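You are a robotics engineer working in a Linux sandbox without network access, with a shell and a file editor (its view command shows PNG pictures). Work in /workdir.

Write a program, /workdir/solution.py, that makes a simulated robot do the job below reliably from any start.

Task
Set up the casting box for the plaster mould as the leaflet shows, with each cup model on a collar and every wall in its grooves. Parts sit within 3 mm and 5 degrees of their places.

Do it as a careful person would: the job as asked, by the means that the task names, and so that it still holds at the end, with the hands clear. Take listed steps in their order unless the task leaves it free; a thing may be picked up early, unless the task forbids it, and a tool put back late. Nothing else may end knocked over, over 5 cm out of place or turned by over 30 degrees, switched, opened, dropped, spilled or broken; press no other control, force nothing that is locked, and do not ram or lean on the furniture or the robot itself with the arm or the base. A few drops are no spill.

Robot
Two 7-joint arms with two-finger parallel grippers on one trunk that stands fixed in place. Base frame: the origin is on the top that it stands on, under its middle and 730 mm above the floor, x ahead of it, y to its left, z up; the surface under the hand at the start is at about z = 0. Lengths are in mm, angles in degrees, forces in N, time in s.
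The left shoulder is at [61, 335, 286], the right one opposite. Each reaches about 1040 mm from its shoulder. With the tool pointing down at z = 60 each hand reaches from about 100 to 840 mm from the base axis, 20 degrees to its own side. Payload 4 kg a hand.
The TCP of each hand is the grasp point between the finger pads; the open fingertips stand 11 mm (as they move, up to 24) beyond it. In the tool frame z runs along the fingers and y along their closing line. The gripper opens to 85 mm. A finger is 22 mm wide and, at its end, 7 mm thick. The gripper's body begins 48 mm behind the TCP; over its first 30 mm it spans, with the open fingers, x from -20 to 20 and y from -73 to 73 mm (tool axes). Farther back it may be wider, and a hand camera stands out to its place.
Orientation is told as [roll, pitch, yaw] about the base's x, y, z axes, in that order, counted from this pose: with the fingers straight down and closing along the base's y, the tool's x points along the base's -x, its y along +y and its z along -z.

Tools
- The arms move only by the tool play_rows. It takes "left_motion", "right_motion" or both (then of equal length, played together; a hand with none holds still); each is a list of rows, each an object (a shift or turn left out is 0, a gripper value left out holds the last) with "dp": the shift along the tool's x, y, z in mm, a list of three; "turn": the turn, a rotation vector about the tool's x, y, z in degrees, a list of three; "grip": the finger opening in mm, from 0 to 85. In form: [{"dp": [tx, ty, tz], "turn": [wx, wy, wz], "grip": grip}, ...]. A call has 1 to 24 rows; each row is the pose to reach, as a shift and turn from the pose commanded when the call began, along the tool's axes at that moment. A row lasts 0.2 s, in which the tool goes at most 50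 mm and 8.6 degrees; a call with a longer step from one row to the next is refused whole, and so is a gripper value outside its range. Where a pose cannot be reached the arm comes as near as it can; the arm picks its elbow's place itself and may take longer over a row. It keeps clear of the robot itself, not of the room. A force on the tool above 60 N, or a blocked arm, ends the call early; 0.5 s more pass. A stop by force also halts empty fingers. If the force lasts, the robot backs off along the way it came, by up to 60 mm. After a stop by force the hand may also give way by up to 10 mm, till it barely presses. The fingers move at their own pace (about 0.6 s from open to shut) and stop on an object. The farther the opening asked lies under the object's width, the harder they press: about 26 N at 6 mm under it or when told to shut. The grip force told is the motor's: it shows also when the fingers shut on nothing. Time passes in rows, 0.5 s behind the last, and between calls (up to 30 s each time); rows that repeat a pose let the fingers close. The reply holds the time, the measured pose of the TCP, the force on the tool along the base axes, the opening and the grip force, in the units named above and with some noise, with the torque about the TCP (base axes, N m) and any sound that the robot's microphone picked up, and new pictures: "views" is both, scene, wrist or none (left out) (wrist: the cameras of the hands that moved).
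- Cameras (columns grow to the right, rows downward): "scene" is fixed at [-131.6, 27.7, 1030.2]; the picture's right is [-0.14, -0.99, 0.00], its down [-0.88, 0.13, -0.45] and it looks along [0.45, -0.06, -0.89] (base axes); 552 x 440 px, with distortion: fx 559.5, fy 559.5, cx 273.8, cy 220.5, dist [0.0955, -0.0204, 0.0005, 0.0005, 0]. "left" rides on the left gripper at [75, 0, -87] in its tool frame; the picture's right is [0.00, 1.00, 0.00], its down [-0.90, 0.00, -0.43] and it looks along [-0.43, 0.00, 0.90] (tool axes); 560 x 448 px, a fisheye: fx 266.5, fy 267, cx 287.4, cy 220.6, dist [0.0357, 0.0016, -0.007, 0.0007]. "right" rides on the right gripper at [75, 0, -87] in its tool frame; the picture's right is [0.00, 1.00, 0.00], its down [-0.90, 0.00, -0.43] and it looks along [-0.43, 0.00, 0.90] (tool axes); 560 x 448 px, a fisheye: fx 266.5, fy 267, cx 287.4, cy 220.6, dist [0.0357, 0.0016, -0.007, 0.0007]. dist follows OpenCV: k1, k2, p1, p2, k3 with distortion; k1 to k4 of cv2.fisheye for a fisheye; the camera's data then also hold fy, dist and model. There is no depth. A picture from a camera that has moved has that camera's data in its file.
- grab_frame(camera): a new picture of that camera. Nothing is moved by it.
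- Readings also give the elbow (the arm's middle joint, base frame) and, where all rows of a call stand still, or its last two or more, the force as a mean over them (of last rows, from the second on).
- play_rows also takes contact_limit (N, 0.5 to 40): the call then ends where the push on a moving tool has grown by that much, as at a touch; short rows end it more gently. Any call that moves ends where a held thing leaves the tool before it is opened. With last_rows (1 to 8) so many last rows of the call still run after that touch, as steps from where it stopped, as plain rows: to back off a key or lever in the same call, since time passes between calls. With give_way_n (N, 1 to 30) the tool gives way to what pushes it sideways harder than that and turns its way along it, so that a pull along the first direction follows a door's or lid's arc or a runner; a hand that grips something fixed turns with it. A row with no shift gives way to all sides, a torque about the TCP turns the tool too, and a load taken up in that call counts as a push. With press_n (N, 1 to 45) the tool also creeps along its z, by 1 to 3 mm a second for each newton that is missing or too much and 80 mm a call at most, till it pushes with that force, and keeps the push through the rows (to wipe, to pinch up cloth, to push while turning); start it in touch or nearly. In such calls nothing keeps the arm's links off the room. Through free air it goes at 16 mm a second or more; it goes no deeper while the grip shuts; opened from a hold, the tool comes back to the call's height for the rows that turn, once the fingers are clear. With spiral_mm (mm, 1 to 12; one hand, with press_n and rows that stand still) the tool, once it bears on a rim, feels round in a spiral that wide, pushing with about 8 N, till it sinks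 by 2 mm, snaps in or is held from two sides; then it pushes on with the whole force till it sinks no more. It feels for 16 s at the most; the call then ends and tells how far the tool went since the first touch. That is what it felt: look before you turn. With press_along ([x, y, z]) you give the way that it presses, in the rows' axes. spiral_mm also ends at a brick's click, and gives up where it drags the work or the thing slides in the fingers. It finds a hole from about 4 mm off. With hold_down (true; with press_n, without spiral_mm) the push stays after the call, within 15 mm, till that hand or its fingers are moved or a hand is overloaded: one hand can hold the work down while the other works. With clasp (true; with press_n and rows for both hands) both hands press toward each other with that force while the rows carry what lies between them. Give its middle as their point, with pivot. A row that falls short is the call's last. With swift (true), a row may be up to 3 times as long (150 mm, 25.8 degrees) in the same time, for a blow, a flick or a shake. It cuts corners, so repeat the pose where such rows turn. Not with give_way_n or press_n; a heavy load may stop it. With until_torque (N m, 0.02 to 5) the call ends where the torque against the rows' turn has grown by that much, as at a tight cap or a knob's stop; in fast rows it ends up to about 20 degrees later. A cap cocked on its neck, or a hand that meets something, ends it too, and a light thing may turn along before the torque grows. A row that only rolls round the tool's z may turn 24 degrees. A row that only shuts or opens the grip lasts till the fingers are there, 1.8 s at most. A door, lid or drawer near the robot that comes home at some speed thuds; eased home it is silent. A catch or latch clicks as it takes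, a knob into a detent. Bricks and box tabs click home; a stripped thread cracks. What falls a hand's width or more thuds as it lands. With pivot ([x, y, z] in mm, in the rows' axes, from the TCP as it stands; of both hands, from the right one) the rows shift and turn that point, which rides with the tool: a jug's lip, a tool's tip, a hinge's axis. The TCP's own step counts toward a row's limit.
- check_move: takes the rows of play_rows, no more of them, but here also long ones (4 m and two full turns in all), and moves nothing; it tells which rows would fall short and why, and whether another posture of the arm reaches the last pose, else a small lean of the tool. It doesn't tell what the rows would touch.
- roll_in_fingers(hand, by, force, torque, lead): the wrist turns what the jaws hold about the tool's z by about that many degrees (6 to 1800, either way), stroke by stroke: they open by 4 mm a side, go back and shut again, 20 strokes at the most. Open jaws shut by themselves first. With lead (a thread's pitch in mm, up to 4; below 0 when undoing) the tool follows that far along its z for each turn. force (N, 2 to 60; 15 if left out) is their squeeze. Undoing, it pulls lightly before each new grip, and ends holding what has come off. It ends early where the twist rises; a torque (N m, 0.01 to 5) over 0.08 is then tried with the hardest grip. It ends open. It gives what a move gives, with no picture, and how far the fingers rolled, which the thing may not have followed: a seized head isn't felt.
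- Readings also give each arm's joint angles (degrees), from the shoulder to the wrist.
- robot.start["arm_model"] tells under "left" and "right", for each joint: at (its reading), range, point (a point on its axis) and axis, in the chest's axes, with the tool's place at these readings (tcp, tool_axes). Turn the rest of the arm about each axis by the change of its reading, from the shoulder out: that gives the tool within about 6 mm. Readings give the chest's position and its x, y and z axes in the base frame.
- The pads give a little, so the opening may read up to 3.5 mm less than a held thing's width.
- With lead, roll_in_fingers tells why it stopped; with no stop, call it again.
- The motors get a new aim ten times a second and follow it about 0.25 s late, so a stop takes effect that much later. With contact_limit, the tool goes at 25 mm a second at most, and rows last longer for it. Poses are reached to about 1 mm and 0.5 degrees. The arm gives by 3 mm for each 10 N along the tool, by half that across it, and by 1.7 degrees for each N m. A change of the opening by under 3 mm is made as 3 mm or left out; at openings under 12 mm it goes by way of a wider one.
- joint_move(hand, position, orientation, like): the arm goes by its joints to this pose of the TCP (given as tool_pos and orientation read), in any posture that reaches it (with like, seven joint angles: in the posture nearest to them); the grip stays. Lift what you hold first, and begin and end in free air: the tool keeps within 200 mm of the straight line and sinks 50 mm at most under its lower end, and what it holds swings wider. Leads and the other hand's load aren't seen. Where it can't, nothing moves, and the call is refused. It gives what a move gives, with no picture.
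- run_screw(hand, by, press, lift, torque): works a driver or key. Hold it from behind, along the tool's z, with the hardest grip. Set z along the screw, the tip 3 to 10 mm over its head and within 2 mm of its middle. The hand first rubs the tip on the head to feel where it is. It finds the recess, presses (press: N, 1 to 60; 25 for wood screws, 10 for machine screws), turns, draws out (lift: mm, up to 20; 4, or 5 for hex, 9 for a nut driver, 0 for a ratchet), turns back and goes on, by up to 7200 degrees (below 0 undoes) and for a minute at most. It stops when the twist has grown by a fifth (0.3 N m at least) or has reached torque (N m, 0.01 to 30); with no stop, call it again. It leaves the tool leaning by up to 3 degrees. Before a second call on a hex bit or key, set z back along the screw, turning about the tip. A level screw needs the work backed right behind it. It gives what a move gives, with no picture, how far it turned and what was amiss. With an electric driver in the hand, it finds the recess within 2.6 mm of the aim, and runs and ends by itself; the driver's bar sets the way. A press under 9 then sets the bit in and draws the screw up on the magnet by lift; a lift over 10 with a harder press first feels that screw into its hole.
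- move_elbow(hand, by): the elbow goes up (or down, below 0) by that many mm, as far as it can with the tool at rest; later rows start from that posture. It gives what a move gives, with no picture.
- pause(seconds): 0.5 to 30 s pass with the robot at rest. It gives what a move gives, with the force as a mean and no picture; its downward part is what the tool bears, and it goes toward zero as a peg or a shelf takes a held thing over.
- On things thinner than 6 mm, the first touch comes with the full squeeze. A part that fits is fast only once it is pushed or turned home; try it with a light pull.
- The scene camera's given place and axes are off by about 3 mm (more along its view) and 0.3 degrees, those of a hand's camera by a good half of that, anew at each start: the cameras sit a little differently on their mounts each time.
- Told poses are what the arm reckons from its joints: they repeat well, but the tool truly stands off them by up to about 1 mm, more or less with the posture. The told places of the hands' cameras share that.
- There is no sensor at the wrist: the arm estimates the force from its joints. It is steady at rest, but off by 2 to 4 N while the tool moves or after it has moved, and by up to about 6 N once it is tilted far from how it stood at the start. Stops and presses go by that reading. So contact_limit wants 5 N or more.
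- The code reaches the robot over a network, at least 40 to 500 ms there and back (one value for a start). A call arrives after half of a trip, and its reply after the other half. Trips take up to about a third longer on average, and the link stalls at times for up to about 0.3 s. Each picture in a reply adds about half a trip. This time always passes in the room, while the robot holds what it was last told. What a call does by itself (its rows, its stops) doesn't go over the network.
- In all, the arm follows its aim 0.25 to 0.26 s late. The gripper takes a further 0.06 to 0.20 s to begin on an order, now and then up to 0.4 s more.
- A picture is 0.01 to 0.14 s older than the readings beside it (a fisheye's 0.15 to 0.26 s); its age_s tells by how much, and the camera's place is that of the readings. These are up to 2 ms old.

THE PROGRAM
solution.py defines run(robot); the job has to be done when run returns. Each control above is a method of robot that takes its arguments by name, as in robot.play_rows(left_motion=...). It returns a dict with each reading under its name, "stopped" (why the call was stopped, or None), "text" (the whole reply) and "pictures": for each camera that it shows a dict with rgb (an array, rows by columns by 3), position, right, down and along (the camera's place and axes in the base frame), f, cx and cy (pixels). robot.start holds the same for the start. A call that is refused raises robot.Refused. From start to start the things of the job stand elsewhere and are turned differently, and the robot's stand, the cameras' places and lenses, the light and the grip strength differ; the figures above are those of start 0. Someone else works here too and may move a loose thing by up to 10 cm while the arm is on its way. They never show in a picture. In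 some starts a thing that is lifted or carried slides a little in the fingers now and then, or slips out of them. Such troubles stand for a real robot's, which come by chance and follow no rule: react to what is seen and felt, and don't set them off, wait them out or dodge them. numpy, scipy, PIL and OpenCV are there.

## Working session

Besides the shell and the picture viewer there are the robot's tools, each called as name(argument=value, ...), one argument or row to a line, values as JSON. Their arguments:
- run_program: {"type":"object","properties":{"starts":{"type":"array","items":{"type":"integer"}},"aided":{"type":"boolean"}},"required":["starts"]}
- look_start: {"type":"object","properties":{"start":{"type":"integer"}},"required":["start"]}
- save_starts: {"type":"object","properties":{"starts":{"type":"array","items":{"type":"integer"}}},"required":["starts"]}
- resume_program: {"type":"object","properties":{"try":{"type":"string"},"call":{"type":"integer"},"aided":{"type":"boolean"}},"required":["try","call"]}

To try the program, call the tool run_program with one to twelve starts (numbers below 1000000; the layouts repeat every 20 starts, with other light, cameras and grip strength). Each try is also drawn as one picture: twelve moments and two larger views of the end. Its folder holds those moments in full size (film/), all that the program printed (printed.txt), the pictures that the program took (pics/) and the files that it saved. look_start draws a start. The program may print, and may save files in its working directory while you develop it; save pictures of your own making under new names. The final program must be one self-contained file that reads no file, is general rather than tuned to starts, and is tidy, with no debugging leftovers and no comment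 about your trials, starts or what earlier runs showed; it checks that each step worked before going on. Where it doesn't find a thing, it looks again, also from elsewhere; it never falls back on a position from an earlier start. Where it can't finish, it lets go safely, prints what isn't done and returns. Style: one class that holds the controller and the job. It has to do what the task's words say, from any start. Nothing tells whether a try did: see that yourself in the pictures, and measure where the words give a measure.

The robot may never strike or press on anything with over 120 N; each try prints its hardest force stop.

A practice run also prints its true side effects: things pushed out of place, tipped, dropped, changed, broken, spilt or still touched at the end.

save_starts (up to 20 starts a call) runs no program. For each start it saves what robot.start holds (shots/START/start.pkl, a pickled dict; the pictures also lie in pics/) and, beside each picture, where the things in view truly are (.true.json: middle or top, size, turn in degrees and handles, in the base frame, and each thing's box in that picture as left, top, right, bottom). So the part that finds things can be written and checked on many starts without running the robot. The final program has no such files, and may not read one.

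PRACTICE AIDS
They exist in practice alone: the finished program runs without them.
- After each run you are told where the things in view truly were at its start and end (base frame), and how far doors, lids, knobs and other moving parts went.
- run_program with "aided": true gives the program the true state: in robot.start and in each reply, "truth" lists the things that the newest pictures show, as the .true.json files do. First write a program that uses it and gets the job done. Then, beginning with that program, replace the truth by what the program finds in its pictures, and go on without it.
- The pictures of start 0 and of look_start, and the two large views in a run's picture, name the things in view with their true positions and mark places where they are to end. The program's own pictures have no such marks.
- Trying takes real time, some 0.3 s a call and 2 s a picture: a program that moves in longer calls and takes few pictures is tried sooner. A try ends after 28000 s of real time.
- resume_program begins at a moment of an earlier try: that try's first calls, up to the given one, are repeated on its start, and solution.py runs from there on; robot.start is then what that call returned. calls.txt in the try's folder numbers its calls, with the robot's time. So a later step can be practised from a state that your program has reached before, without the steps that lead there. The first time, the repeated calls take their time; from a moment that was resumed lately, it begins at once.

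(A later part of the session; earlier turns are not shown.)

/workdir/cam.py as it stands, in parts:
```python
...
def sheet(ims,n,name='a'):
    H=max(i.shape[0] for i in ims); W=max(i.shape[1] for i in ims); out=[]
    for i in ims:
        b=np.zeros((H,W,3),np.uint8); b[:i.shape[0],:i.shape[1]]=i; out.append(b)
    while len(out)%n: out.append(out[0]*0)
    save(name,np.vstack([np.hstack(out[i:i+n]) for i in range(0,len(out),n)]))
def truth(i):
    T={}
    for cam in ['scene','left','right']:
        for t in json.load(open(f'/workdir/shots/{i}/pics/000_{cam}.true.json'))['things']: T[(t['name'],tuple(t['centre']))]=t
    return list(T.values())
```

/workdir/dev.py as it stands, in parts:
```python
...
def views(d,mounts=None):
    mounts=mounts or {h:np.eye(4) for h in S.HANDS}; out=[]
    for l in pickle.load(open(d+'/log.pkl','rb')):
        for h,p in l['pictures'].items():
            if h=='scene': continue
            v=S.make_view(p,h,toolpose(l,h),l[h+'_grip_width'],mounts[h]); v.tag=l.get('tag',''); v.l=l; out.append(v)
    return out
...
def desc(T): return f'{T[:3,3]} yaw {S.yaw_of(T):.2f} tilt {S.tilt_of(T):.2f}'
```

```bash
cd /workdir && cat src/b_shapes.py src/c_vision.py
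```

```text
# ---------------------------------------------------------------- the parts and the hand

BOARD = Record(length=900.0, width=330.0, top=12.0)
BASE = Record(length=250.0, width=174.0, top=20.0, floor=8.0, socket=28.6, socket_x=98.0, socket_y=60.0,
              pin_x=41.0, pin_radius=4.8, pin_top=48.0)
COLLAR = Record(radius=28.0, height=14.0, hole=5.3)
POST = Record(half=13.0, height=100.0, groove=4.7, groove_depth=7.0, pin=-2.0, pin_radius=4.0, pin_top=111.0)
WALL = Record(long=182.0, short=106.0, thickness=6.0, height=84.0)
BAR = Record(hole_x=62.0, hole=4.6, end=11.5, height=13.0, half=8.0, shaft_height=11.0)
RED_PROFILE = ((24, 0), (24, 16), (23, 24), (21, 32), (18.5, 40), (15, 47), (13, 48), (13, 51))
GREY_PROFILE = ((24, 0), (24, 16), (23, 22), (20.5, 28), (16.5, 33), (12, 36), (9, 37), (9, 40))


def line(start, end, spacing):
    """Samples of a straight edge, as rows of place and direction; its very ends are left out."""
    start, end = np.array(start, float), np.array(end, float)
    length = np.linalg.norm(end - start)
    trim = min(1.5, length / 3) / length
    shares = np.linspace(trim, 1 - trim, max(2, round(length / spacing)))[:, None]
    return np.hstack([start + shares * (end - start), np.tile((end - start) / length, (len(shares), 1))])


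def loop(corners, z, spacing):
    return np.vstack([line((*a, z), (*b, z), spacing) for a, b in zip(corners, corners[1:] + corners[:1])])


def rectangle(half_x, half_y, x=0.0, y=0.0):
    return [(x - half_x, y - half_y), (x + half_x, y - half_y), (x + half_x, y + half_y), (x - half_x, y + half_y)]


def circle(radius, z, count, x=0.0, y=0.0):
    angles = np.linspace(0, 2 * np.pi, count, endpoint=False)
    cos, sin = np.cos(angles), np.sin(angles)
    return np.column_stack([x + radius * cos, y + radius * sin, z + 0 * cos, -sin, cos, 0 * cos])


def uprights(corners, low, high, spacing):
    return np.vstack([line((*corner, low), (*corner, high), spacing) for corner in corners])


def flank(profile, spacing, x=0.0, y=0.0):
    """Samples of a turned surface, as rows of axis x, axis y, radius, height and the normal's two parts."""
    rows = []
    for (r0, z0), (r1, z1) in zip(profile, profile[1:]):
        length = np.hypot(r1 - r0, z1 - z0)
        count = max(1, round(length / spacing))
        rows += [(x, y, r0 + share * (r1 - r0), z0 + share * (z1 - z0), (z1 - z0) / length, (r0 - r1) / length)
                 for share in (np.arange(count) + 0.5) / count]
    return np.array(rows)


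def shape(solids, edges, flanks=(), round_=False):
    return Record(solids=solids, edges=np.vstack(edges), flanks=np.vstack([np.zeros((0, 6)), *flanks]), round=round_,
                  skin=np.vstack([skin(body, max(5.0, body.radius / 20)) for body in solids]))


def board_shape():
    x, y = BOARD.length / 2, BOARD.width / 2
    return shape([box((-x, x), (-y, y), (0, BOARD.top))], [loop(rectangle(x, y), BOARD.top, 12)])


def base_shape():
    x, y = BASE.length / 2, BASE.width / 2
    pin = ((BASE.pin_radius, BASE.top), (BASE.pin_radius, BASE.pin_top))
    edges = [loop(rectangle(x, y), BASE.top, 3), loop(rectangle(x, y), 0, 8)]
    edges += [loop(rectangle(BASE.socket / 2, BASE.socket / 2, a * BASE.socket_x, b * BASE.socket_y), BASE.top, 4)
              for a, b in product((-1, 1), repeat=2)]
    edges += [circle(BASE.pin_radius, BASE.pin_top - 1, 12, a * BASE.pin_x) for a in (-1, 1)]
    return shape([box((-x, x), (-y, y), (0, BASE.top))] + [revolved(pin, a * BASE.pin_x) for a in (-1, 1)],
                 edges, [flank(pin, 4, a * BASE.pin_x) for a in (-1, 1)])


def collar_shape():
    profile = ((COLLAR.radius, 0), (COLLAR.radius, COLLAR.height))
    edges = [circle(COLLAR.radius, z, 72) for z in (0, COLLAR.height)] + [circle(COLLAR.hole, COLLAR.height, 20)]
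    return shape([revolved(profile)], edges, [flank(profile, 3)], round_=True)


def cup_shape(profile):
    edges = [circle(*profile[0], 60), circle(*profile[-1], 36)]
    return shape([revolved(profile)], edges, [flank(profile, 1.5)], round_=True)


def post_shape():
    """The grooves lie in the faces toward +x and +y."""
    h, g, d = POST.half, POST.groove, POST.half - POST.groove_depth
    top = [(-h, -h), (h, -h), (h, -g), (d, -g), (d, g), (h, g), (h, h), (g, h), (g, d), (-g, d), (-g, h), (-h, h)]
    pin = ((POST.pin_radius, POST.height), (POST.pin_radius, POST.pin_top))
    edges = [loop(top, POST.height, 1.8), loop(rectangle(h, h), 0, 2), uprights(rectangle(h, h), 0, POST.height, 4),
             circle(POST.pin_radius, POST.pin_top - 1, 10, POST.pin, POST.pin)]
    return shape([box((-h, h), (-h, h), (0, POST.height)), revolved(pin, POST.pin, POST.pin)],
                 edges, [flank(pin, 3, POST.pin, POST.pin)])


def wall_shape(length):
    x, y = length / 2, WALL.thickness / 2
    ends = [line((a * x, -y, WALL.height), (a * x, y, WALL.height), 0.8) for a in (-1, 1)]
    edges = [loop(rectangle(x, y), WALL.height, 3), uprights(rectangle(x, y), 20, WALL.height, 4), *ends]
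    return shape([box((-x, x), (-y, y), (0, WALL.height))], edges)


def bar_shape():
    end = ((BAR.end, 0), (BAR.end, BAR.height))
    x = BAR.hole_x - np.sqrt(BAR.end ** 2 - BAR.half ** 2)
    edges = [line((-x, y, z), (x, y, z), 3) for y in (-BAR.half, BAR.half) for z in (0, BAR.shaft_height)]
    for side in (-BAR.hole_x, BAR.hole_x):
        rims = np.vstack([circle(BAR.end, z, 36, side) for z in (0, BAR.height)])
        edges += [rims[np.abs(rims[:, 0]) > x + 1], circle(BAR.hole, BAR.height, 20, side)]
    solids = [box((-x, x), (-BAR.half, BAR.half), (0, BAR.shaft_height))]
    return shape(solids + [revolved(end, side) for side in (-BAR.hole_x, BAR.hole_x)], edges)


def build_shapes():
    return {"board": board_shape(), "base": base_shape(), "collar": collar_shape(), "red cup": cup_shape(RED_PROFILE),
            "grey cup": cup_shape(GREY_PROFILE), "post": post_shape(), "long wall": wall_shape(WALL.long),
            "short wall": wall_shape(WALL.short), "tie bar": bar_shape()}


SHAPES = build_shapes()


def fingertip(opening):
    """How far the fingertips stand beyond the TCP; they swing on links."""
    return 11.0 + 0.95 * (np.sqrt(57.15 ** 2 - (opening / 2 - 4.9) ** 2) - 43.0)


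@lru_cache(maxsize=None)
def hand_shape(opening):
    """The hand in the tool frame. Its camera sees the solids called jaws."""
    g, tip = opening / 2, fingertip(opening)
    elbow = (62.0 + 0.07 * (85 - opening), -87.0 + 0.27 * (85 - opening))
    outer = [(g + 3, tip - 39), (g + 14, tip - 38), (g + 33, tip - 49), (g + 33, tip - 57), (elbow[0] + 7, elbow[1]),
             (elbow[0], elbow[1] - 8), (30, -92)]
    inner = [(g + 1, tip - 46), (g + 16, tip - 46), (21, -80), (5, -80)]
    jaws = [box((-20, 20), (-24, 24), (-102, -50)), box((-20, 20), (-38, 38), (-102, -60))]
    for side in (-1, 1):
        jaws += [box((-11, 11), (side * g, side * (g + 7)), (tip - 40, tip)),
                 box((-9, 9), (side * (g + 6), side * (g + 14)), (tip - 42, tip - 7)),
                 solid([(x, side * y, z) for y, z in outer for x in (-14, 14)]),
                 solid([(x, side * y, z) for y, z in inner for x in (-20, 20)])]
    body = [revolved(((39, -100), (42, -250))), box((58, 94), (-16, 16), (-116, -84)),
            box((30, 62), (-6, 6), (-128, -100)), box((-59, -35), (-22, 22), (-122, -84)),
            box((30, 80), (-48, 48), (-170, -140))]
    return Record(jaws=jaws, skin=np.vstack([skin(b, 6.0) for b in jaws] + [skin(b, 12.0) for b in body]))


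# ---------------------------------------------------------------- pictures

CHANNELS = np.array([[0.33, 0.34, 0.33], [1.0, -1.0, 0.0], [0.5, 0.5, -1.0]], np.float32)
FIELD = np.radians(59.0)


def make_view(picture, hand, tool, opening, mount):
    """A hand camera's picture. The mount is the correction of the camera's told place, and is shared."""
    told = np.eye(4)
    u, _, vt = np.linalg.svd(np.column_stack([picture["right"], picture["down"], picture["along"]]))
    told[:3, :3], told[:3, 3] = u @ vt, picture["position"]
    rgb = np.asarray(picture["rgb"], np.float32)
    return Record(hand=hand, tool=tool, opening=opening, told=told, mount=mount, rgb=rgb, channels=rgb @ CHANNELS.T,
                  focal=np.array([picture["f"], picture["fy"]]), centre=np.array([picture["cx"], picture["cy"]]),
                  lens=np.asarray(picture["dist"], float)[:4])


def camera_of(view):
    return view.told @ view.mount


def project(view, points):
    """The pixels of points in a fisheye picture, and which of them lie in its field."""
    local = carry(inverse(camera_of(view)), points)
    across = np.hypot(local[..., 0], local[..., 1]) + 1e-9
    angle = np.arctan2(across, local[..., 2])
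    radius = angle * np.polyval([*view.lens[::-1], 1.0], angle ** 2)
    pixels = local[..., :2] * (radius / across)[..., None] * view.focal + view.centre
    size = np.array(view.rgb.shape[1::-1])
    return pixels, (angle < FIELD) & (pixels > 3).all(axis=-1) & (pixels < size - 4).all(axis=-1)


def sample(image, pixels):
    pixels = pixels.astype(np.float32)
    return cv2.remap(image, pixels[..., 0], pixels[..., 1], cv2.INTER_LINEAR, borderMode=cv2.BORDER_REPLICATE)


def unblocked(view, points, blockers, margin):
    """Which points are not hidden by the (pose, solid) blockers."""
    eye = camera_of(view)[:3, 3]
    free = np.ones(len(points), bool)
    rays = unit(points - eye)
    for pose, body in blockers:
        toward = carry(pose, body.middle) - eye
        near = free & (np.linalg.norm(np.cross(rays, toward), axis=1) < body.radius + abs(margin))
        if near.any():
            back = inverse(pose)
            free[near] = ~crosses(body, carry(back, points[near]), carry(back, eye), margin)
    return free


def jaws_of(view):
    return [(view.tool, body) for body in hand_shape(round(view.opening)).jaws]


def outline(form, eye):
    """Points on a shape's edges and contours as seen from the eye, and their directions across them."""
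    points = form.edges[:, :3]
    across = unit(np.cross(form.edges[:, 3:], points - eye))
    x, y, radius, z, outward, upward = form.flanks.T
    distance = np.hypot(eye[0] - x, eye[1] - y) + 1e-9
    cos = (outward * radius - upward * (eye[2] - z)) / (outward * distance + 1e-9)
    seen = np.abs(cos) < 0.98
    for side in (-1, 1):
        angle = np.arctan2(eye[1] - y, eye[0] - x) + side * np.arccos(np.clip(cos, -1, 1))
        c, s = np.cos(angle), np.sin(angle)
        points = np.vstack([points, np.column_stack([x + radius * c, y + radius * s, z])[seen]])
        across = np.vstack([across, np.column_stack([outward * c, outward * s, upward])[seen]])
    return points, across


def find_edges(view, form, pose, blockers, reach):
    """Looks across each visible piece of a shape's outline, up to reach pixels, for steps of colour.

    Gives the outline's points, how their pixels move across the outline per mm, and the offsets and weights of the
    three best steps at each.
    """
    eye = camera_of(view)[:3, 3]
    points, across = outline(form, carry(inverse(pose), eye))
    points, across = carry(pose, points), across @ pose[:3, :3].T
    seen = project(view, points)[1]
    seen[seen] = unblocked(view, points[seen], [(pose, body) for body in form.solids], -0.35)
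    seen[seen] = unblocked(view, points[seen], jaws_of(view) + blockers, 1.5)
    points, across = points[seen], across[seen]
    if not len(points):
        return Record(points=points, slopes=points, offsets=points, weights=points)
    pixels = project(view, points)[0]
    along = unit(project(view, points + 0.1 * np.cross(across, unit(points - eye)))[0] - pixels)
    normal = np.column_stack([-along[:, 1], along[:, 0]])
    slopes = across * ((project(view, points + 0.1 * across)[0] - pixels) * normal).sum(axis=1)[:, None] / 0.1
    steps = np.arange(-reach - 2, reach + 2.1, 0.5)
    track = pixels[:, None] + steps[None, :, None] * normal[:, None]
    colours = sum(sample(view.channels, track + side * along[:, None]) for side in (-1, 0, 1)) / 3
    change = np.linalg.norm(gaussian_filter1d(colours, 1.6, axis=1, order=1, mode="nearest"), axis=2) * 2
    before, here, after = change[:, :-2], change[:, 1:-1], change[:, 2:]
    peak = (here > before) & (here >= after) & (np.abs(steps[1:-1]) <= reach)
    offsets = steps[1:-1] + 0.25 * (before - after) / np.minimum(before - 2 * here + after, -1e-6)
    faint = 1.0 + 0.02 * colours[:, 1:-1, 0]
    weights = peak * here ** 2 / (here ** 2 + faint ** 2) * np.sqrt(here / (here.max(axis=1, keepdims=True) + 1e-6))
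    best = np.argsort(-weights, axis=1)[:, :3]
    return Record(points=points, slopes=slopes, offsets=np.take_along_axis(offsets, best, 1),
                  weights=np.take_along_axis(weights, best, 1))


def jacobian(edges, frame):
    """How the edges move in the picture when their points are nudged along the axes of a frame."""
    slopes = edges.slopes @ frame[:3, :3]
    return np.hstack([slopes, np.radians(np.cross(carry(inverse(frame), edges.points), slopes))])


def matches(offsets, weights, predicted, tolerance):
    """For each point the step that agrees best with its predicted offset, and how well it does."""
    agreement = weights * np.exp(-0.5 * ((offsets - predicted[..., None]) / tolerance) ** 2)
    best = agreement.argmax(axis=-1)[..., None]
    chosen = np.take_along_axis(np.broadcast_to(offsets, agreement.shape), best, -1)
    return chosen[..., 0], np.take_along_axis(agreement, best, -1)[..., 0]


def solve(rows, offsets, weights, step, prior, spread, tolerances):
    """Robust least squares for the step that takes the edges to the steps of colour, held by a prior."""
    stiffness = np.diag(1.0 / np.asarray(spread, float) ** 2)
    for tolerance in tolerances:
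        for _ in range(3):
            chosen, trust = matches(offsets, weights, rows @ step, tolerance)
            weighted = rows.T * trust / max(1.0, tolerance ** 2)
            step = np.linalg.solve(weighted @ rows + stiffness, weighted @ chosen + stiffness @ prior)
    return step


def fit(kind, guess, sights, spread, search=0.0):
    """Fits a part to pictures, and tells how much of its visible outline the pictures bear out.

    A sight is a view, the frame that the part is fixed in, and what may hide it. The spread says how far the guess
    may be off along its own axes; search is how many mm sideways to try first.
    """
    form, pose = SHAPES[kind], guess
    scale = max(view.focal[0] / np.linalg.norm(carry(frame @ guess, form.solids[0].middle) - view.told[:3, 3])
                for view, frame, _ in sights)
    for stage, reach in enumerate((4 + min(26, round(1.3 * search * scale)), 4, 3)):
        found = [find_edges(view, form, frame @ pose, blockers, reach) for view, frame, blockers in sights]
        rows = np.vstack([jacobian(edges, frame @ pose) for edges, (_, frame, _) in zip(found, sights)])
        offsets, weights = np.vstack([e.offsets for e in found]), np.vstack([e.weights for e in found])
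        if len(rows) < 12:
            return Record(pose=guess, support=0.0, count=len(rows))
        step = np.zeros(6)
        if stage == 0 and search:
            ticks = np.linspace(-search, search, 2 * int(min(8, search * scale / 1.5)) + 3)
            trials = np.array([(x, y, 0, 0, 0, 0) for x in ticks for y in ticks])
            some = slice(None, None, 1 + len(rows) // 400)
            votes = matches(offsets[some], weights[some], trials @ rows[some].T, 1.8)[1].sum(axis=1)
            step = trials[votes.argmax()]
        step = solve(rows, offsets, weights, step, step_between(pose, guess), spread,
                     ((2.5, 1.8, 1.2), (1.5, 1.0, 0.8), (0.8, 0.7))[stage])
        pose = nudged(pose, step)
    return Record(pose=pose, support=matches(offsets, weights, rows @ step, 1.0)[1].mean(), count=len(rows))


def calibrate(views, pose, blockers):
    """Corrects the views' shared mount from pictures of the base taken all round, and gives the base's pose."""
    mount, guess = views[0].mount, pose
    for reach, tolerances in ((10, (5, 3.5, 2.5, 1.8)), (5, (2, 1.4, 1)), (3, (1, 0.8)), (3, (0.8, 0.8))):
        found = [find_edges(view, SHAPES["base"], pose, blockers, reach) for view in views]
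        rows = np.vstack([np.hstack([jacobian(edges, pose), -jacobian(edges, camera_of(view))])
                          for edges, view in zip(found, views)])
        prior = np.r_[step_between(pose, guess), step_between(mount, np.eye(4))]
        step = solve(rows, np.vstack([e.offsets for e in found]), np.vstack([e.weights for e in found]), np.zeros(12),
                     prior, (9, 9, 9, 2, 2, 5, 1, 1, 1, 0.1, 0.1, 0.1), tolerances)
        pose = nudged(pose, step[:6])
        mount[:] = nudged(mount, step[6:])
    return pose
```

```bash
cd /workdir && cat dev.py kin.py jm.py cam.py dims.py
```

```text
import sys,pickle,glob,importlib.util,numpy as np,cv2
from cam import sheet,save,truth
np.set_printoptions(precision=2,suppress=True,linewidth=160)
def build(parts='abcdefgh'):
    src=''.join(open(f).read() for f in sorted(glob.glob('/workdir/src/*.py')) if f.split('/')[-1][0] in parts)
    import types; m=types.ModuleType('sol'); exec(compile(src,'sol','exec'),m.__dict__); return m
S=build()
def toolpose(l,h):
    T=np.eye(4); T[:3,:3]=S.Rotation.from_euler('xyz',l[h+'_orientation'],degrees=True).as_matrix(); T=T@S.TOOL_DOWN; T[:3,3]=l[h+'_tool_pos']; return T
def views(d,mounts=None):
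    mounts=mounts or {h:np.eye(4) for h in S.HANDS}; out=[]
    for l in pickle.load(open(d+'/log.pkl','rb')):
        for h,p in l['pictures'].items():
            if h=='scene': continue
            v=S.make_view(p,h,toolpose(l,h),l[h+'_grip_width'],mounts[h]); v.tag=l.get('tag',''); v.l=l; out.append(v)
    return out
def overlay(v,items,z=3,pad=20,jaws=False,crop=True,gain=1):
    im=cv2.resize(np.clip(v.rgb*gain,0,255).astype(np.uint8),None,fx=z,fy=z,interpolation=cv2.INTER_CUBIC); allp=[]
    for kind,pose,bl in items:
        e=S.find_edges(v,S.SHAPES[kind],pose,bl,3)
        if not len(e.points): continue
        px=S.project(v,e.points)[0]; ag=S.matches(e.offsets,e.weights,np.zeros(len(px)),1.0)[1]; allp.append(px)
        for p,a in zip(px,ag): cv2.circle(im,tuple(np.round(((p+.5)*z-.5)*8).astype(int)),8,(0,255,0) if a>0.4 else (255,0,255),-1,cv2.LINE_AA,3)
    if jaws:
        uv=np.stack(np.meshgrid(np.arange(0,560,1.),np.arange(0,448,1.)),-1).reshape(-1,2)
        a=(uv-v.centre)/v.focal; td=np.linalg.norm(a,axis=1)+1e-9; t=td.copy()
        for _ in range(9): t=td/np.polyval([*v.lens[::-1],1.0],t*t)
        P=S.carry(S.camera_of(v),300*np.column_stack([a/td[:,None]*np.sin(t)[:,None],np.cos(t)]))
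        m=(~S.unblocked(v,P,S.jaws_of(v),0)).reshape(448,560).astype(np.uint8)
        cs,_=cv2.findContours(m,cv2.RETR_LIST,cv2.CHAIN_APPROX_NONE); cv2.drawContours(im,[c*z+z//2 for c in cs],-1,(0,255,255),1)
    if crop and allp:
        p=np.vstack(allp); lo=np.maximum(p.min(0)-pad,0).astype(int)*z; hi=(p.max(0)+pad).astype(int)*z; im=im[lo[1]:hi[1],lo[0]:hi[0]]
    return im
def at(x,y,z,yaw=0): return S.shift(x,y,z)@S.turn(z=yaw)
def desc(T): return f'{T[:3,3]} yaw {S.yaw_of(T):.2f} tilt {S.tilt_of(T):.2f}'
import numpy as np
from scipy.spatial.transform import Rotation as Rot
def rotm(a,t):
    K=np.array([[0,-a[2],a[1]],[a[2],0,-a[0]],[-a[1],a[0],0]]); return np.eye(3)+np.sin(t)*K+(1-np.cos(t))*K@K
class Kin:
    def __init__(s,start,h):
        m=start['arm_model'][h]; c=np.array(start['chest position'])
        s.at=np.radians(m['at']); s.pt=np.array(m['point'])+c; s.ax=np.array(m['axis']); s.ax/=np.linalg.norm(s.ax,axis=1)[:,None]
        s.tcp=np.array(m['tcp'])+c; s.T=np.array(m['tool_axes']).T; s.rng=np.array(m['range'])
        s.side=1 if h=='left' else -1
    def fk(s,q):
        R=np.eye(3); t=np.zeros(3); P=[];A=[]
        for i in range(7):
            P.append(R@s.pt[i]+t); A.append(R@s.ax[i])
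            r=rotm(s.ax[i],np.radians(q[i])-s.at[i]); t=t+R@(s.pt[i]-r@s.pt[i]); R=R@r
        return R@s.tcp+t,R@s.T,np.array(P),np.array(A)
    def ik(s,p,R,j3=0,q=None):
        if q is None:
            w=p-310*R[:,2]-s.pt[1]; az=np.degrees(np.arctan2(w[1],w[0]))
            q=np.array([-s.side*az,20,0,110,0,50,0.])
            Q=s.fk(q)[1]; a=np.degrees(np.arctan2((Q.T@R)[1,0],(Q.T@R)[0,0]))
            q[6]=a*np.sign(s.fk(q)[3][6]@Q[:,2])
        q=np.array(q,float); q[2]=j3; f=[0,1,3,4,5,6]
        for i in range(40):
            a,Q,P,A=s.fk(q); e=np.r_[p-a,300*Rot.from_matrix(R@Q.T).as_rotvec()]
            if np.linalg.norm(e)<0.05: q[6]=(q[6]+180)%360-180; return q
            J=np.hstack([np.cross(A,a-P),300*A]).T[:,f]
            d=np.degrees(np.linalg.solve(J.T@J+25*np.eye(6),J.T@e)); q[f]+=d*min(1,25/abs(d).max())
K={}
def jm(m,h,p,R,j3=0):
    q=K[h].ik(np.array(p,float),R,j3)
    o=Rot.from_matrix(R@R0).as_euler('xyz',degrees=True)
    try: m.last=m.r.joint_move(hand=h,position=list(map(float,p)),orientation=list(map(float,o)),like=list(map(float,q)))
    except m.r.Refused as e: print('REFUSED',p,q,e); m.dump(); raise SystemExit
    m.cmd[h]=(np.array(p,float),R)
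    extra=[l for l in m.last['text'].split('\n') if not l.startswith(('left_','right_','chest','time','left j','right j'))]
    if extra: print(p,extra)
    if m.last['stopped']: m.dump(); raise SystemExit
def shot(m,h,tag):
    m.last=m.r.pause(seconds=0.5); r=dict(m.last); r['pictures']=m.r.grab_frame(camera=h)['pictures']; r['tag']=tag; m.log.append(r)
def begin(robot):
    np.set_printoptions(precision=1,suppress=True)
    m=M(robot)
    for h in ('left','right'):
        K[h]=Kin(robot.start,h)
        p=m.cmd[h][0].copy(); p[0]-=70; m.go(h,p)
    jm(m,'left',[300,500,200],rpy(0,0,60))
    jm(m,'right',[300,-200,230],rpy(0,0,0))
    return m
import numpy as np, cv2, json, pickle
class Cam:
    def __init__(s,p):
        s.rgb=p.get('rgb'); s.p=np.array(p['position'],float)
        R=np.array([p['right'],p['down'],p['along']],float)
        u,_,vt=np.linalg.svd(R); s.R=u@vt
        s.fx=p['f']; s.fy=p.get('fy',p['f']); s.cx=p['cx']; s.cy=p['cy']
        s.d=np.array(p.get('dist',[0]*5),float); s.fish=p.get('model')=='fisheye'
    def proj(s,P):
        P=np.asarray(P,float); q=(P-s.p)@s.R.T
        x,y,z=q[...,0],q[...,1],q[...,2]
        if s.fish:
            r=np.hypot(x,y)+1e-12; t=np.arctan2(r,z); t2=t*t; k=s.d
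            td=t*(1+t2*(k[0]+t2*(k[1]+t2*(k[2]+t2*k[3]))))
            a,b=x*td/r,y*td/r
        else:
            a,b=x/z,y/z; r2=a*a+b*b; k1,k2,p1,p2,k3=s.d
            m=1+r2*(k1+r2*(k2+r2*k3))
            a,b=a*m+2*p1*a*b+p2*(r2+2*a*a), b*m+p1*(r2+2*b*b)+2*p2*a*b
        return np.stack([s.fx*a+s.cx,s.fy*b+s.cy],-1)
    def ray(s,uv):
        uv=np.asarray(uv,float); a=(uv[...,0]-s.cx)/s.fx; b=(uv[...,1]-s.cy)/s.fy
        if s.fish:
            td=np.hypot(a,b)+1e-12; t=td.copy(); k=s.d
            for _ in range(12):
                t2=t*t; t=td/(1+t2*(k[0]+t2*(k[1]+t2*(k[2]+t2*k[3]))))
            v=np.stack([a/td*np.sin(t),b/td*np.sin(t),np.cos(t)],-1)
        else:
            x,y=a.copy(),b.copy(); k1,k2,p1,p2,k3=s.d
            for _ in range(15):
                r2=x*x+y*y; m=1+r2*(k1+r2*(k2+r2*k3))
                x,y=(a-2*p1*x*y-p2*(r2+2*x*x))/m,(b-p1*(r2+2*y*y)-2*p2*x*y)/m
            v=np.stack([x,y,np.ones_like(x)],-1); v/=np.linalg.norm(v,axis=-1,keepdims=True)
        return v@s.R
    def hit(s,uv,z):
        d=s.ray(uv); return s.p+d*((z-s.p[2])/d[...,2])[...,None]
    def plane(s,o,ex,ey,w,h,res,interp=cv2.INTER_CUBIC):
        a,b=np.meshgrid((np.arange(w)-(w-1)/2)*res,(np.arange(h)-(h-1)/2)*res)
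        P=np.array(o,float)+a[...,None]*np.array(ex,float)+b[...,None]*np.array(ey,float)
        uv=s.proj(P).astype(np.float32)
        return cv2.remap(s.rgb,uv[...,0],uv[...,1],interp)
    def top(s,c,half,res):
        n=int(2*half/res); return s.plane(c,(0,-1,0),(-1,0,0),n,n,res)
def tri(cams,uvs):
    A=np.zeros((3,3)); b=np.zeros(3)
    for c,uv in zip(cams,uvs):
        d=c.ray(np.array(uv,float)); M=np.eye(3)-np.outer(d,d); A+=M; b+=M@c.p
    return np.linalg.solve(A,b)
def load(png):
    p=json.load(open(png[:-4]+'.json')); p['rgb']=cv2.imread(png)[:,:,::-1].copy(); return Cam(p)
def start(i):
    s=pickle.load(open(f'/workdir/shots/{i}/start.pkl','rb')); return {k:Cam(p) for k,p in s['pictures'].items()}
def save(n,im): cv2.imwrite(f'/workdir/view/{n}.png',im[:,:,::-1] if im.ndim==3 else im)
def grid(im,half,res,step=10):
    im=np.ascontiguousarray(im); n=im.shape[0]
    for v in np.arange(-(half//step)*step,half+1,step):
        k=int(round(v/res+(n-1)/2))
        cv2.line(im,(k,0),(k,8),(0,255,255),1); cv2.line(im,(0,k),(8,k),(0,255,255),1)
        for w in np.arange(-(half//step)*step,half+1,step):
            cv2.circle(im,(k,int(round(w/res+(n-1)/2))),1,(255,0,255),-1)
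    return im
def rect(c,p,yaw,half,res,step=10):
    a=np.radians(yaw); ex=np.array([np.cos(a),np.sin(a),0]); ey=np.array([np.sin(a),-np.cos(a),0]); n=int(2*half/res)
    return grid(c.plane(p,ex,ey,n,n,res),half,res,step)
def logs(d):
    L=pickle.load(open(d+'/log.pkl','rb'))
    return [(l.get('tag',''),h,Cam(p),l) for l in L for h,p in l['pictures'].items()]
def sheet(ims,n,name='a'):
    H=max(i.shape[0] for i in ims); W=max(i.shape[1] for i in ims); out=[]
    for i in ims:
        b=np.zeros((H,W,3),np.uint8); b[:i.shape[0],:i.shape[1]]=i; out.append(b)
    while len(out)%n: out.append(out[0]*0)
    save(name,np.vstack([np.hstack(out[i:i+n]) for i in range(0,len(out),n)]))
def truth(i):
    T={}
    for cam in ['scene','left','right']:
        for t in json.load(open(f'/workdir/shots/{i}/pics/000_{cam}.true.json'))['things']: T[(t['name'],tuple(t['centre']))]=t
    return list(T.values())
from dev import *
from scipy.spatial import cKDTree
I=np.eye(4)
def refine(kind,maker,params,groups,its=5,pspread=1.0,spread=(3,3,3,2,2,2)):
    """params: list of (name,get,set); groups: list of [pose,[(view,frame,blockers)]]"""
    p0=np.array([g() for _,g,_ in params]); n=len(params); G0=[g[0].copy() for g in groups]
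    for it in range(its):
        form=S.SHAPES[kind]=maker(); forms=[]
        for _,g,s in params:
            x=g(); s(x+0.02); forms.append(maker()); s(x)
        R=[];O=[];W=[]
        for k,(pose,sights) in enumerate(groups):
            for v,fr,bl in sights:
                T=fr@pose; e=S.find_edges(v,form,T,bl,4 if it<2 else 3)
                if not len(e.points): continue
                r=np.zeros((len(e.points),n+6*len(groups))); r[:,n+6*k:n+6*k+6]=S.jacobian(e,T)
                eye=S.carry(S.inverse(T),S.camera_of(v)[:3,3])
                for j,f in enumerate(forms):
                    Q=S.carry(T,S.outline(f,eye)[0]); d,i=cKDTree(Q).query(e.points); r[:,j]=((Q[i]-e.points)*e.slopes).sum(1)/0.02*(d<0.1)
                R.append(r);O.append(e.offsets);W.append(e.weights)
        R=np.vstack(R);O=np.vstack(O);W=np.vstack(W); p=np.array([g() for _,g,_ in params])
        prior=np.concatenate([p0-p]+[S.step_between(g[0],a) for g,a in zip(groups,G0)])
        st=S.solve(R,O,W,np.zeros(R.shape[1]),prior,[pspread]*n+list(spread)*len(groups),(2,1.3,0.9) if it<2 else (0.9,0.7))
        for (_,g,s),d in zip(params,st): s(g()+d)
        for k,g in enumerate(groups): g[0]=S.nudged(g[0],st[n+6*k:n+6*k+6])
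    S.SHAPES[kind]=maker()
    print(kind,{nm:round(float(g()),2) for nm,g,_ in params},'support',S.matches(O,W,R@st,1.0)[1].mean().round(2))
def P(rec,names): return [(n,(lambda n=n:getattr(rec,n)),(lambda x,n=n:setattr(rec,n,x))) for n in names.split()]
def prof(L,free):
    return [(f'{i}{"rz"[j]}',(lambda i=i,j=j:L[i][j]),(lambda x,i=i,j=j:L[i].__setitem__(j,x))) for i,j in free]
```

```bash
cd /workdir && cat t1.py t2.py && cat solution.py && cat shots/0/pics/000_scene.true.json | head -c 3500
```

```text
from dev import *
import time
V=views('runs/008_start18'); B=[v for v in V if v.tag=='base']
I=np.eye(4)
t=time.time(); T=S.calibrate(B,at(267,51,12,-47),[]); print(time.time()-t,desc(T),S.step_between(I,B[0].mount))
for v in B:
    r=S.fit('base',T,[(v,I,[])],(5,5,5,2,2,2),3); print(S.step_between(T,r.pose),round(r.support,2),r.count)
sheet([overlay(B[i],[('base',T,[])],2,crop=False,jaws=True) for i in (0,6)]+[overlay([v for v in V if v.tag==n][0],[],2,crop=False,jaws=True,gain=1.5)[448:] for n in ('post up','red up')],2)
from dims import *
V=views('runs/008_start18'); B=[v for v in V if v.tag=='base']; tag={v.tag:v for v in V}
T=S.calibrate(B,at(267,51,12,-47),[])
for rep in range(2):
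    g=[[T,[(v,I,[]) for v in V if v.hand=='right' and (v.tag=='base' or v.tag in('collar high','collar near','post high','bar high','bar near'))]]]
    refine('base',S.base_shape,P(S.BASE,'length width top socket socket_x socket_y pin_x pin_radius pin_top'),g)
    T=S.calibrate(B,g[0][0],[]); print(desc(T),S.step_between(I,B[0].mount))
ims=[]
RP=[list(map(float,x)) for x in S.RED_PROFILE]; GP=[list(map(float,x)) for x in S.GREY_PROFILE]
for n,kind,maker,params,pose in (('collar','collar',S.collar_shape,P(S.COLLAR,'radius height hole'),at(264,-179,12)),
    ('post','post',S.post_shape,P(S.POST,'half height groove groove_depth pin pin_radius pin_top'),at(348,-166,12,-97)),
    ('bar','tie bar',S.bar_shape,P(S.BAR,'hole_x hole end height half shaft_height'),at(447,-61,12,90)),
    ('red','red cup',lambda:S.cup_shape(RP),prof(RP,[(i,0) for i in range(8)]+[(7,1)]),at(316,-359,12)),
    ('grey','grey cup',lambda:S.cup_shape(GP),prof(GP,[(i,0) for i in range(8)]+[(7,1)]),at(392,-351,12))):
    si=[(tag[n+' '+k],I,[]) for k in ('high','near','at')]
    r=S.fit(kind,pose,si,(3,3,1,1,1,2),3); print(desc(r.pose),r.support)
    H=S.inverse(tag[n+' grip'].tool)@r.pose
    g=[[r.pose,si]]
    for k in ('side','side2','under'):
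        v=tag[n+' '+k]; rt=toolpose(v.l,'right'); bl=[(rt,b) for b in S.hand_shape(round(v.l['right_grip_width'])).jaws]
        q=S.fit(kind,rt@H,[(v,I,bl)],(4,4,4,1,1,1),4); g.append([q.pose,[(v,I,bl)]])
    if n=='post': g[0][1]+= [(tag[k],I,[]) for k in ('collar high','collar near','bar high','bar near')]
    refine(kind,maker,params,g,spread=(2,2,2,0.5,0.5,1)); print(desc(g[0][0]))
    ims+=[cv2.resize(overlay(v,[(kind,gg[0],bl)],4,8),(330,330),interpolation=cv2.INTER_AREA) for gg in g[:3] for v,_,bl in gg[1][-2:]]
sheet(ims,6)
import numpy as np, pickle
from scipy.spatial.transform import Rotation as Rot
R0=np.diag([-1.,1,-1])
def rpy(r,p,y): return Rot.from_euler('xyz',[r,p,y],degrees=True).as_matrix()@R0
class M:
    def __init__(s,robot):
        s.r=robot; s.last=robot.start; s.cmd={h:s.pose(h) for h in ('left','right')}; s.log=[]
    def pose(s,h):
        return np.array(s.last[h+'_tool_pos'],float), rpy(*s.last[h+'_orientation'])
    def rows(s,h,p,R,step=45,ang=8):
        p0,Ra=s.cmd[h]
        d=Ra.T@(np.array(p,float)-p0); w=Rot.from_matrix(Ra.T@R).as_rotvec(degrees=True)
        n=max(1,int(np.ceil(max(np.linalg.norm(d)/step,np.linalg.norm(w)/ang))))
        return [{'dp':list(map(float,d*(i+1)/n)),'turn':list(map(float,w*(i+1)/n))} for i in range(n)]
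    def go(s,h,p,R=None,grip=None,step=45,ang=8,hold=0,**kw):
        if R is None: R=s.cmd[h][1]
        while True:
            p0,Ra=s.cmd[h]
            rows=s.rows(h,p,R,step,ang); n=len(rows)
            m=min(n,24-hold); rows=rows[:m]
            if m==n: rows+=[dict(rows[-1]) for _ in range(hold)]
            if grip is not None:
                for r in rows: r['grip']=grip
            k=dict(kw)
            if m<n: k.pop('views',None)
            s.last=s.r.play_rows(**{h+'_motion':rows},**k)
            s.cmd[h]=(p0+Ra@rows[-1]['dp'],Ra@Rot.from_rotvec(rows[-1]['turn'],degrees=True).as_matrix())
            if s.last['pictures']: s.log.append(s.last)
            extra=[l for l in s.last['text'].split('\n') if not l.startswith(('left_','right_','chest','time','left j','right j'))]
            if extra: print('   TEXT',extra)
            if s.last['stopped']:
                s.cmd[h]=s.pose(h)
                if 'contact_limit' not in kw: s.dump(); raise SystemExit
            if m==n or s.last['stopped']: return s.last
    def err(s,h,p,R):
        q,Q=s.pose(h); return q-np.array(p), Rot.from_matrix(Q@R.T).as_rotvec(degrees=True)
    def show(s,h,tag=''):
        l=s.last; print(tag,l['time'],l[h+'_tool_pos'],l[h+'_orientation'],'F',l[h+'_wrist_force'],'g',l[h+'_grip_width'],l[h+'_gripper_force'],[int(a) for a in l[h+'_joint angles']])
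    def dump(s): pickle.dump(s.log,open('log.pkl','wb'))
import numpy as np
from scipy.spatial.transform import Rotation as Rot
def rotm(a,t):
    K=np.array([[0,-a[2],a[1]],[a[2],0,-a[0]],[-a[1],a[0],0]]); return np.eye(3)+np.sin(t)*K+(1-np.cos(t))*K@K
class Kin:
    def __init__(s,start,h):
        m=start['arm_model'][h]; c=np.array(start['chest position'])
        s.at=np.radians(m['at']); s.pt=np.array(m['point'])+c; s.ax=np.array(m['axis']); s.ax/=np.linalg.norm(s.ax,axis=1)[:,None]
        s.tcp=np.array(m['tcp'])+c; s.T=np.array(m['tool_axes']).T; s.rng=np.array(m['range'])
        s.side=1 if h=='left' else -1
    def fk(s,q):
        R=np.eye(3); t=np.zeros(3); P=[];A=[]
        for i in range(7):
            P.append(R@s.pt[i]+t); A.append(R@s.ax[i])
            r=rotm(s.ax[i],np.radians(q[i])-s.at[i]); t=t+R@(s.pt[i]-r@s.pt[i]); R=R@r
        return R@s.tcp+t,R@s.T,np.array(P),np.array(A)
    def ik(s,p,R,j3=0,q=None):
        if q is None:
            w=p-310*R[:,2]-s.pt[1]; az=np.degrees(np.arctan2(w[1],w[0]))
            q=np.array([-s.side*az,20,0,110,0,50,0.])
            Q=s.fk(q)[1]; a=np.degrees(np.arctan2((Q.T@R)[1,0],(Q.T@R)[0,0]))
            q[6]=a*np.sign(s.fk(q)[3][6]@Q[:,2])
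        q=np.array(q,float); q[2]=j3; f=[0,1,3,4,5,6]
        for i in range(40):
            a,Q,P,A=s.fk(q); e=np.r_[p-a,300*Rot.from_matrix(R@Q.T).as_rotvec()]
            if np.linalg.norm(e)<0.05: q[6]=(q[6]+180)%360-180; return q
            J=np.hstack([np.cross(A,a-P),300*A]).T[:,f]
            d=np.degrees(np.linalg.solve(J.T@J+25*np.eye(6),J.T@e)); q[f]+=d*min(1,25/abs(d).max())
K={}
def jm(m,h,p,R,j3=0):
    q=K[h].ik(np.array(p,float),R,j3)
    o=Rot.from_matrix(R@R0).as_euler('xyz',degrees=True)
    try: m.last=m.r.joint_move(hand=h,position=list(map(float,p)),orientation=list(map(float,o)),like=list(map(float,q)))
    except m.r.Refused as e: print('REFUSED',p,q,e); m.dump(); raise SystemExit
    m.cmd[h]=(np.array(p,float),R)
    extra=[l for l in m.last['text'].split('\n') if not l.startswith(('left_','right_','chest','time','left j','right j'))]
    if extra: print(p,extra)
    if m.last['stopped']: m.dump(); raise SystemExit
def shot(m,h,tag):
    m.last=m.r.pause(seconds=0.5); r=dict(m.last); r['pictures']=m.r.grab_frame(camera=h)['pictures']; r['tag']=tag; m.log.append(r)
def begin(robot):
    np.set_printoptions(precision=1,suppress=True)
    m=M(robot)
    for h in ('left','right'):
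        K[h]=Kin(robot.start,h)
        p=m.cmd[h][0].copy(); p[0]-=70; m.go(h,p)
    jm(m,'left',[300,500,200],rpy(0,0,60))
    jm(m,'right',[300,-200,230],rpy(0,0,0))
    return m
def run(robot):
    m=begin(robot); h='right'
    for p,yaw,pit in (([300,20,130],0,0),([290,50,90],-47,0),([267,51,130],-90,0),([250,80,130],-160,0),([230,60,90],-227,0),([270,51,90],-137,-25),([300,0,90],-47,-30)):
        jm(m,h,p,rpy(0,pit,yaw)); shot(m,h,'base')
    jm(m,h,[300,0,230],rpy(0,0,-47))
    jm(m,'left',[330,90,290],rpy(0,-90,-90))  if 0 else None
    jm(m,h,[330,-150,230],rpy(0,0,-47))
    jm(m,'left',[330,200,250],rpy(0,0,60))
    jm(m,'left',[300,70,290],rpy(0,-90,-90))
    for name,p,yaw,op,cl in (('collar',[264,-179,36],-45,75,45),('post',[348,-166,112],-7,50,15),('red',[316,-359,40],-60,70,35),('grey',[392,-351,38],-180,66,35),('bar',[447,-61,39],-90,40,8)):
        p=np.array(p,float); R=rpy(0,0,yaw)
        jm(m,h,[p[0],min(p[1],-150),230],R); m.go(h,[p[0],p[1],190],R,grip=op); shot(m,h,name+' high')
        m.go(h,p+[0,0,45],R,step=25); shot(m,h,name+' near')
        m.go(h,p,R,step=10); shot(m,h,name+' at')
        m.go(h,p,R,grip=cl); m.show(h,name); shot(m,h,name+' grip')
        m.go(h,[p[0],p[1],230],R,step=25); m.show(h,name); shot(m,h,name+' up')
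        z=330 if name=='post' else 265
        jm(m,h,[300,-150,240],rpy(0,0,-90))
        jm(m,h,[300,-20,z],rpy(0,0,-90)); shot(m,'left',name+' side')
        m.go(h,[300,-40 if name=='post' else -20,z-20],rpy(0,-35,90)@np.diag([-1,-1,1.]) ); shot(m,'left',name+' under')
        m.go(h,[300,-40,z],rpy(0,0,-90))
        m.go(h,[300,-30,z],rpy(0,0,-10)); shot(m,'left',name+' side2')
        jm(m,h,[300,-150,240],rpy(0,0,-60))
        jm(m,h,[p[0],min(p[1],-150),230],R); m.go(h,[p[0],p[1],230],R); shot(m,h,name+' back'); m.go(h,p+[0,0,10],R,step=25); m.go(h,p+[0,0,0.5],R,step=3); m.go(h,p+[0,0,0.5],R,grip=op)
        m.go(h,[p[0],p[1],230],R,step=25)
    m.dump()
{"time_s": 0.0, "things": [{"name": "casting base", "centre": [248.0, -34.0, 35.0], "size": [250.0, 174.0, 48.0], "yaw": -6.0, "tilt": 1, "foot_top_z": [9.0, 61.0], "box": [231, 220, 329, 351]}, {"name": "model collar", "centre": [281.0, -218.0, 19.0], "size": [56.0, 56.0, 14.0], "yaw": 13.0, "tilt": 0, "foot_top_z": [12.0, 26.0], "box": [354, 240, 384, 269]}, {"name": "cup model", "centre": [283.0, -420.0, 38.0], "size": [48.0, 48.0, 51.0], "yaw": -70.0, "tilt": 0, "foot_top_z": [12.0, 63.0], "box": [457, 224, 487, 254]}, {"name": "model collar", "centre": [155.0, -293.0, 7.0], "size": [56.0, 56.0, 14.0], "yaw": -102.0, "tilt": 0, "foot_top_z": [0.0, 14.0], "box": [406, 298, 439, 330]}, {"name": "cup model", "centre": [350.0, -405.0, 32.0], "size": [48.0, 48.0, 40.0], "yaw": -90.0, "tilt": 0, "foot_top_z": [12.0, 52.0], "box": [440, 197, 467, 224]}, {"name": "corner post", "centre": [350.0, -230.0, 68.0], "size": [26.0, 26.0, 111.0], "yaw": -98.0, "tilt": 0, "foot_top_z": [12.0, 123.0], "box": [360, 195, 382, 230]}, {"name": "corner post", "centre": [350.0, -315.0, 68.0], "size": [26.0, 26.0, 111.0], "yaw": -93.0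, "tilt": 0, "foot_top_z": [12.0, 123.0], "box": [401, 189, 428, 225]}, {"name": "corner post", "centre": [435.0, -230.0, 68.0], "size": [26.0, 26.0, 111.0], "yaw": 2.0, "tilt": 0, "foot_top_z": [12.0, 123.0], "box": [350, 157, 373, 194]}, {"name": "corner post", "centre": [435.0, -315.0, 68.0], "size": [26.0, 26.0, 111.0], "yaw": 7.0, "tilt": 0, "foot_top_z": [12.0, 123.0], "box": [390, 151, 417, 189]}, {"name": "long wall", "centre": [435.0, 255.0, 66.0], "size": [182.0, 6.0, 84.0], "yaw": -90.0, "tilt": 0, "foot_top_z": [24.0, 109.0], "box": [60, 186, 168, 221]}, {"name": "long wall", "centre": [375.0, 255.0, 66.0], "size": [182.0, 6.0, 84.0], "yaw": -90.0, "tilt": 0, "foot_top_z": [24.0, 109.0], "box": [59, 214, 169, 249]}, {"name": "short wall", "centre": [315.0, 255.0, 66.0], "size": [106.0, 6.0, 84.0], "yaw": -90.0, "tilt": 0, "foot_top_z": [24.0, 109.0], "box": [81, 246, 152, 272]}, {"name": "short wall", "centre": [255.0, 255.0, 66.0], "size": [106.0, 6.0, 84.0], "yaw": -90.0, "tilt": 0, "foot_top_z": [24.0, 109.0], "box": [81, 277, 153, 303]}, {"name": "tie bar", "centre": [465.0, 75.0, 19.0], "size": [147.0, 23.0, 13.0], "yaw": -92.0, "tilt": 0, "foot_top_z": [12.0, 25.0], "box": [174, 183, 246, 201]}, {"name": "tie bar", "centre": [492.0, -130.0, 19.0], "size": [147.0, 23.0, 13.0], "yaw": -83.0, "tilt": 0, "foot_top_z": [12.0, 25.0], "box": [272, 157, 340, 182]}, {"name": "wall holder", "centre": [345.0, 255.0, 28.0], "size": [120.0, 226.0, 32.0], "yaw": -90.0, "tilt": 0, "foot_top_z": [12.0, 44.0], "box": [90, 208, 158, 317]}]}
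```

View /workdir/start0/pics/000_scene.png

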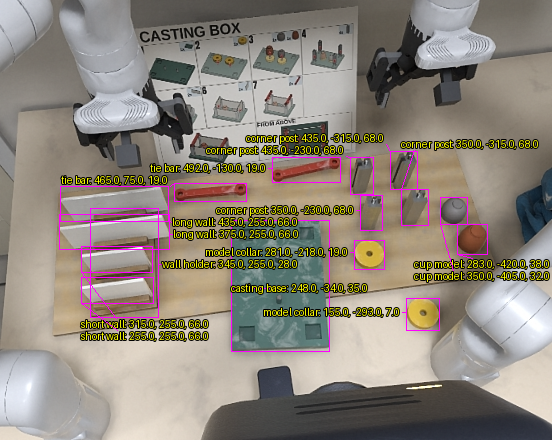

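View /workdir/start0/pics/000_right.png

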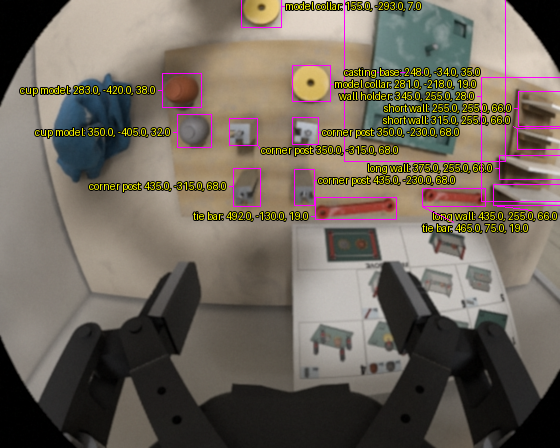

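View /workdir/start0/pics/000_left.png

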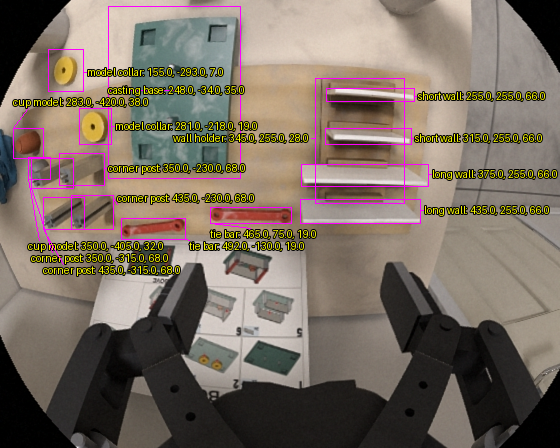

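```bash
cd /workdir && cat > t3.py <<'E'
from dev import *
for i in range(20):
    T=truth(i); g=lambda n:[t for t in T if t['name']==n]
    b=g('casting base')[0]; h=g('wall holder')[0]
    f=lambda t:'(%d,%d,%d%s)'%(*t['centre'][:2],t['foot_top_z'][0],(' t%d'%t['tilt']) if t['tilt'] else '')
    print(i,'brd',h['centre'][0]+15,h['centre'][1]-290,'base',f(b),int(b['yaw']),'col',*map(f,g('model collar')),'cup',*map(f,g('cup model')),'bar',*[f(t)+str(int(t['yaw'])) for t in g('tie bar')])
E
python t3.py; ls runs/003_start0/pics runs/007_start0/pics; tail -3 runs/008_start18/calls.txt
```

```text
0 brd 360.0 -35.0 base (248,-34,9 t1) -6 col (281,-218,12) (155,-293,0) cup (283,-420,12) (350,-405,12) bar (465,75,12)-92 (492,-130,12)-83
1 brd 360.0 -35.0 base (246,-15,8 t1) -17 col (271,-202,12) (282,-292,12) cup (175,-371,0) (418,-416,12) bar (465,75,12)-92 (478,-117,12)-93
2 brd 360.0 65.0 base (320,65,12) -90 col (260,-130,12) (202,-214,-3 t21) cup (230,-336,12) (323,-311,12) bar (465,175,12)-92 (486,-87,12)-99
runs/003_start0/pics:
000_left.json
000_left.png
000_right.json
000_right.png
000_scene.json
000_scene.png
004_right.json
004_right.png
005_right.json
005_right.png
007_right.json
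007_right.png
008_right.json
008_right.png
009_right.json
009_right.png
011_right.json
011_right.png
012_right.json
012_right.png
013_right.json
013_right.png
015_right.json
015_right.png
016_right.json
016_right.png
017_right.json
017_right.png
019_right.json
019_right.png
024_right.json
024_right.png
028_right.json
028_right.png
032_right.json
032_right.png
036_right.json
036_right.png
040_right.json
040_right.png
043_right.json
043_right.png
047_right.json
047_right.png
051_right.json
051_right.png
054_left.json
054_left.png
056_scene.json
056_scene.png

runs/007_start0/pics:
000_left.json
000_left.png
000_right.json
000_right.png
000_scene.json
000_scene.png
207 343.4 s play_rows
208 344.8 s play_rows
209 347.4 s play_rowsTraceback (most recent call last):
  File "/workdir/t3.py", line 4, in <module>
    b=g('casting base')[0]; h=g('wall holder')[0]
                              ~~~~~~~~~~~~~~~~^^^
IndexError: list index out of range
```

```bash
cd /workdir && cat > t4.py <<'E'
from dev import *
V=views('runs/008_start18'); B=[v for v in V if v.tag=='base']
sheet([np.clip(v.rgb*1.3,0,255).astype(np.uint8) for v in B[:6]],3)
for v in B: print(desc(v.tool))
E
python t4.py
```

```text
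[300.1  19.7 129.7] yaw 179.70 tilt 179.90
[290.   49.8  90.3] yaw 133.00 tilt 179.70
[267.   50.6 129.3] yaw 90.00 tilt 179.86
[250.   79.5 129.8] yaw 20.00 tilt 179.90
[230.   60.2  90.1] yaw -46.80 tilt 180.00
[270.4  51.2  90.1] yaw 43.00 tilt 154.80
[299.9  -0.2  89.7] yaw 133.00 tilt 150.00
```

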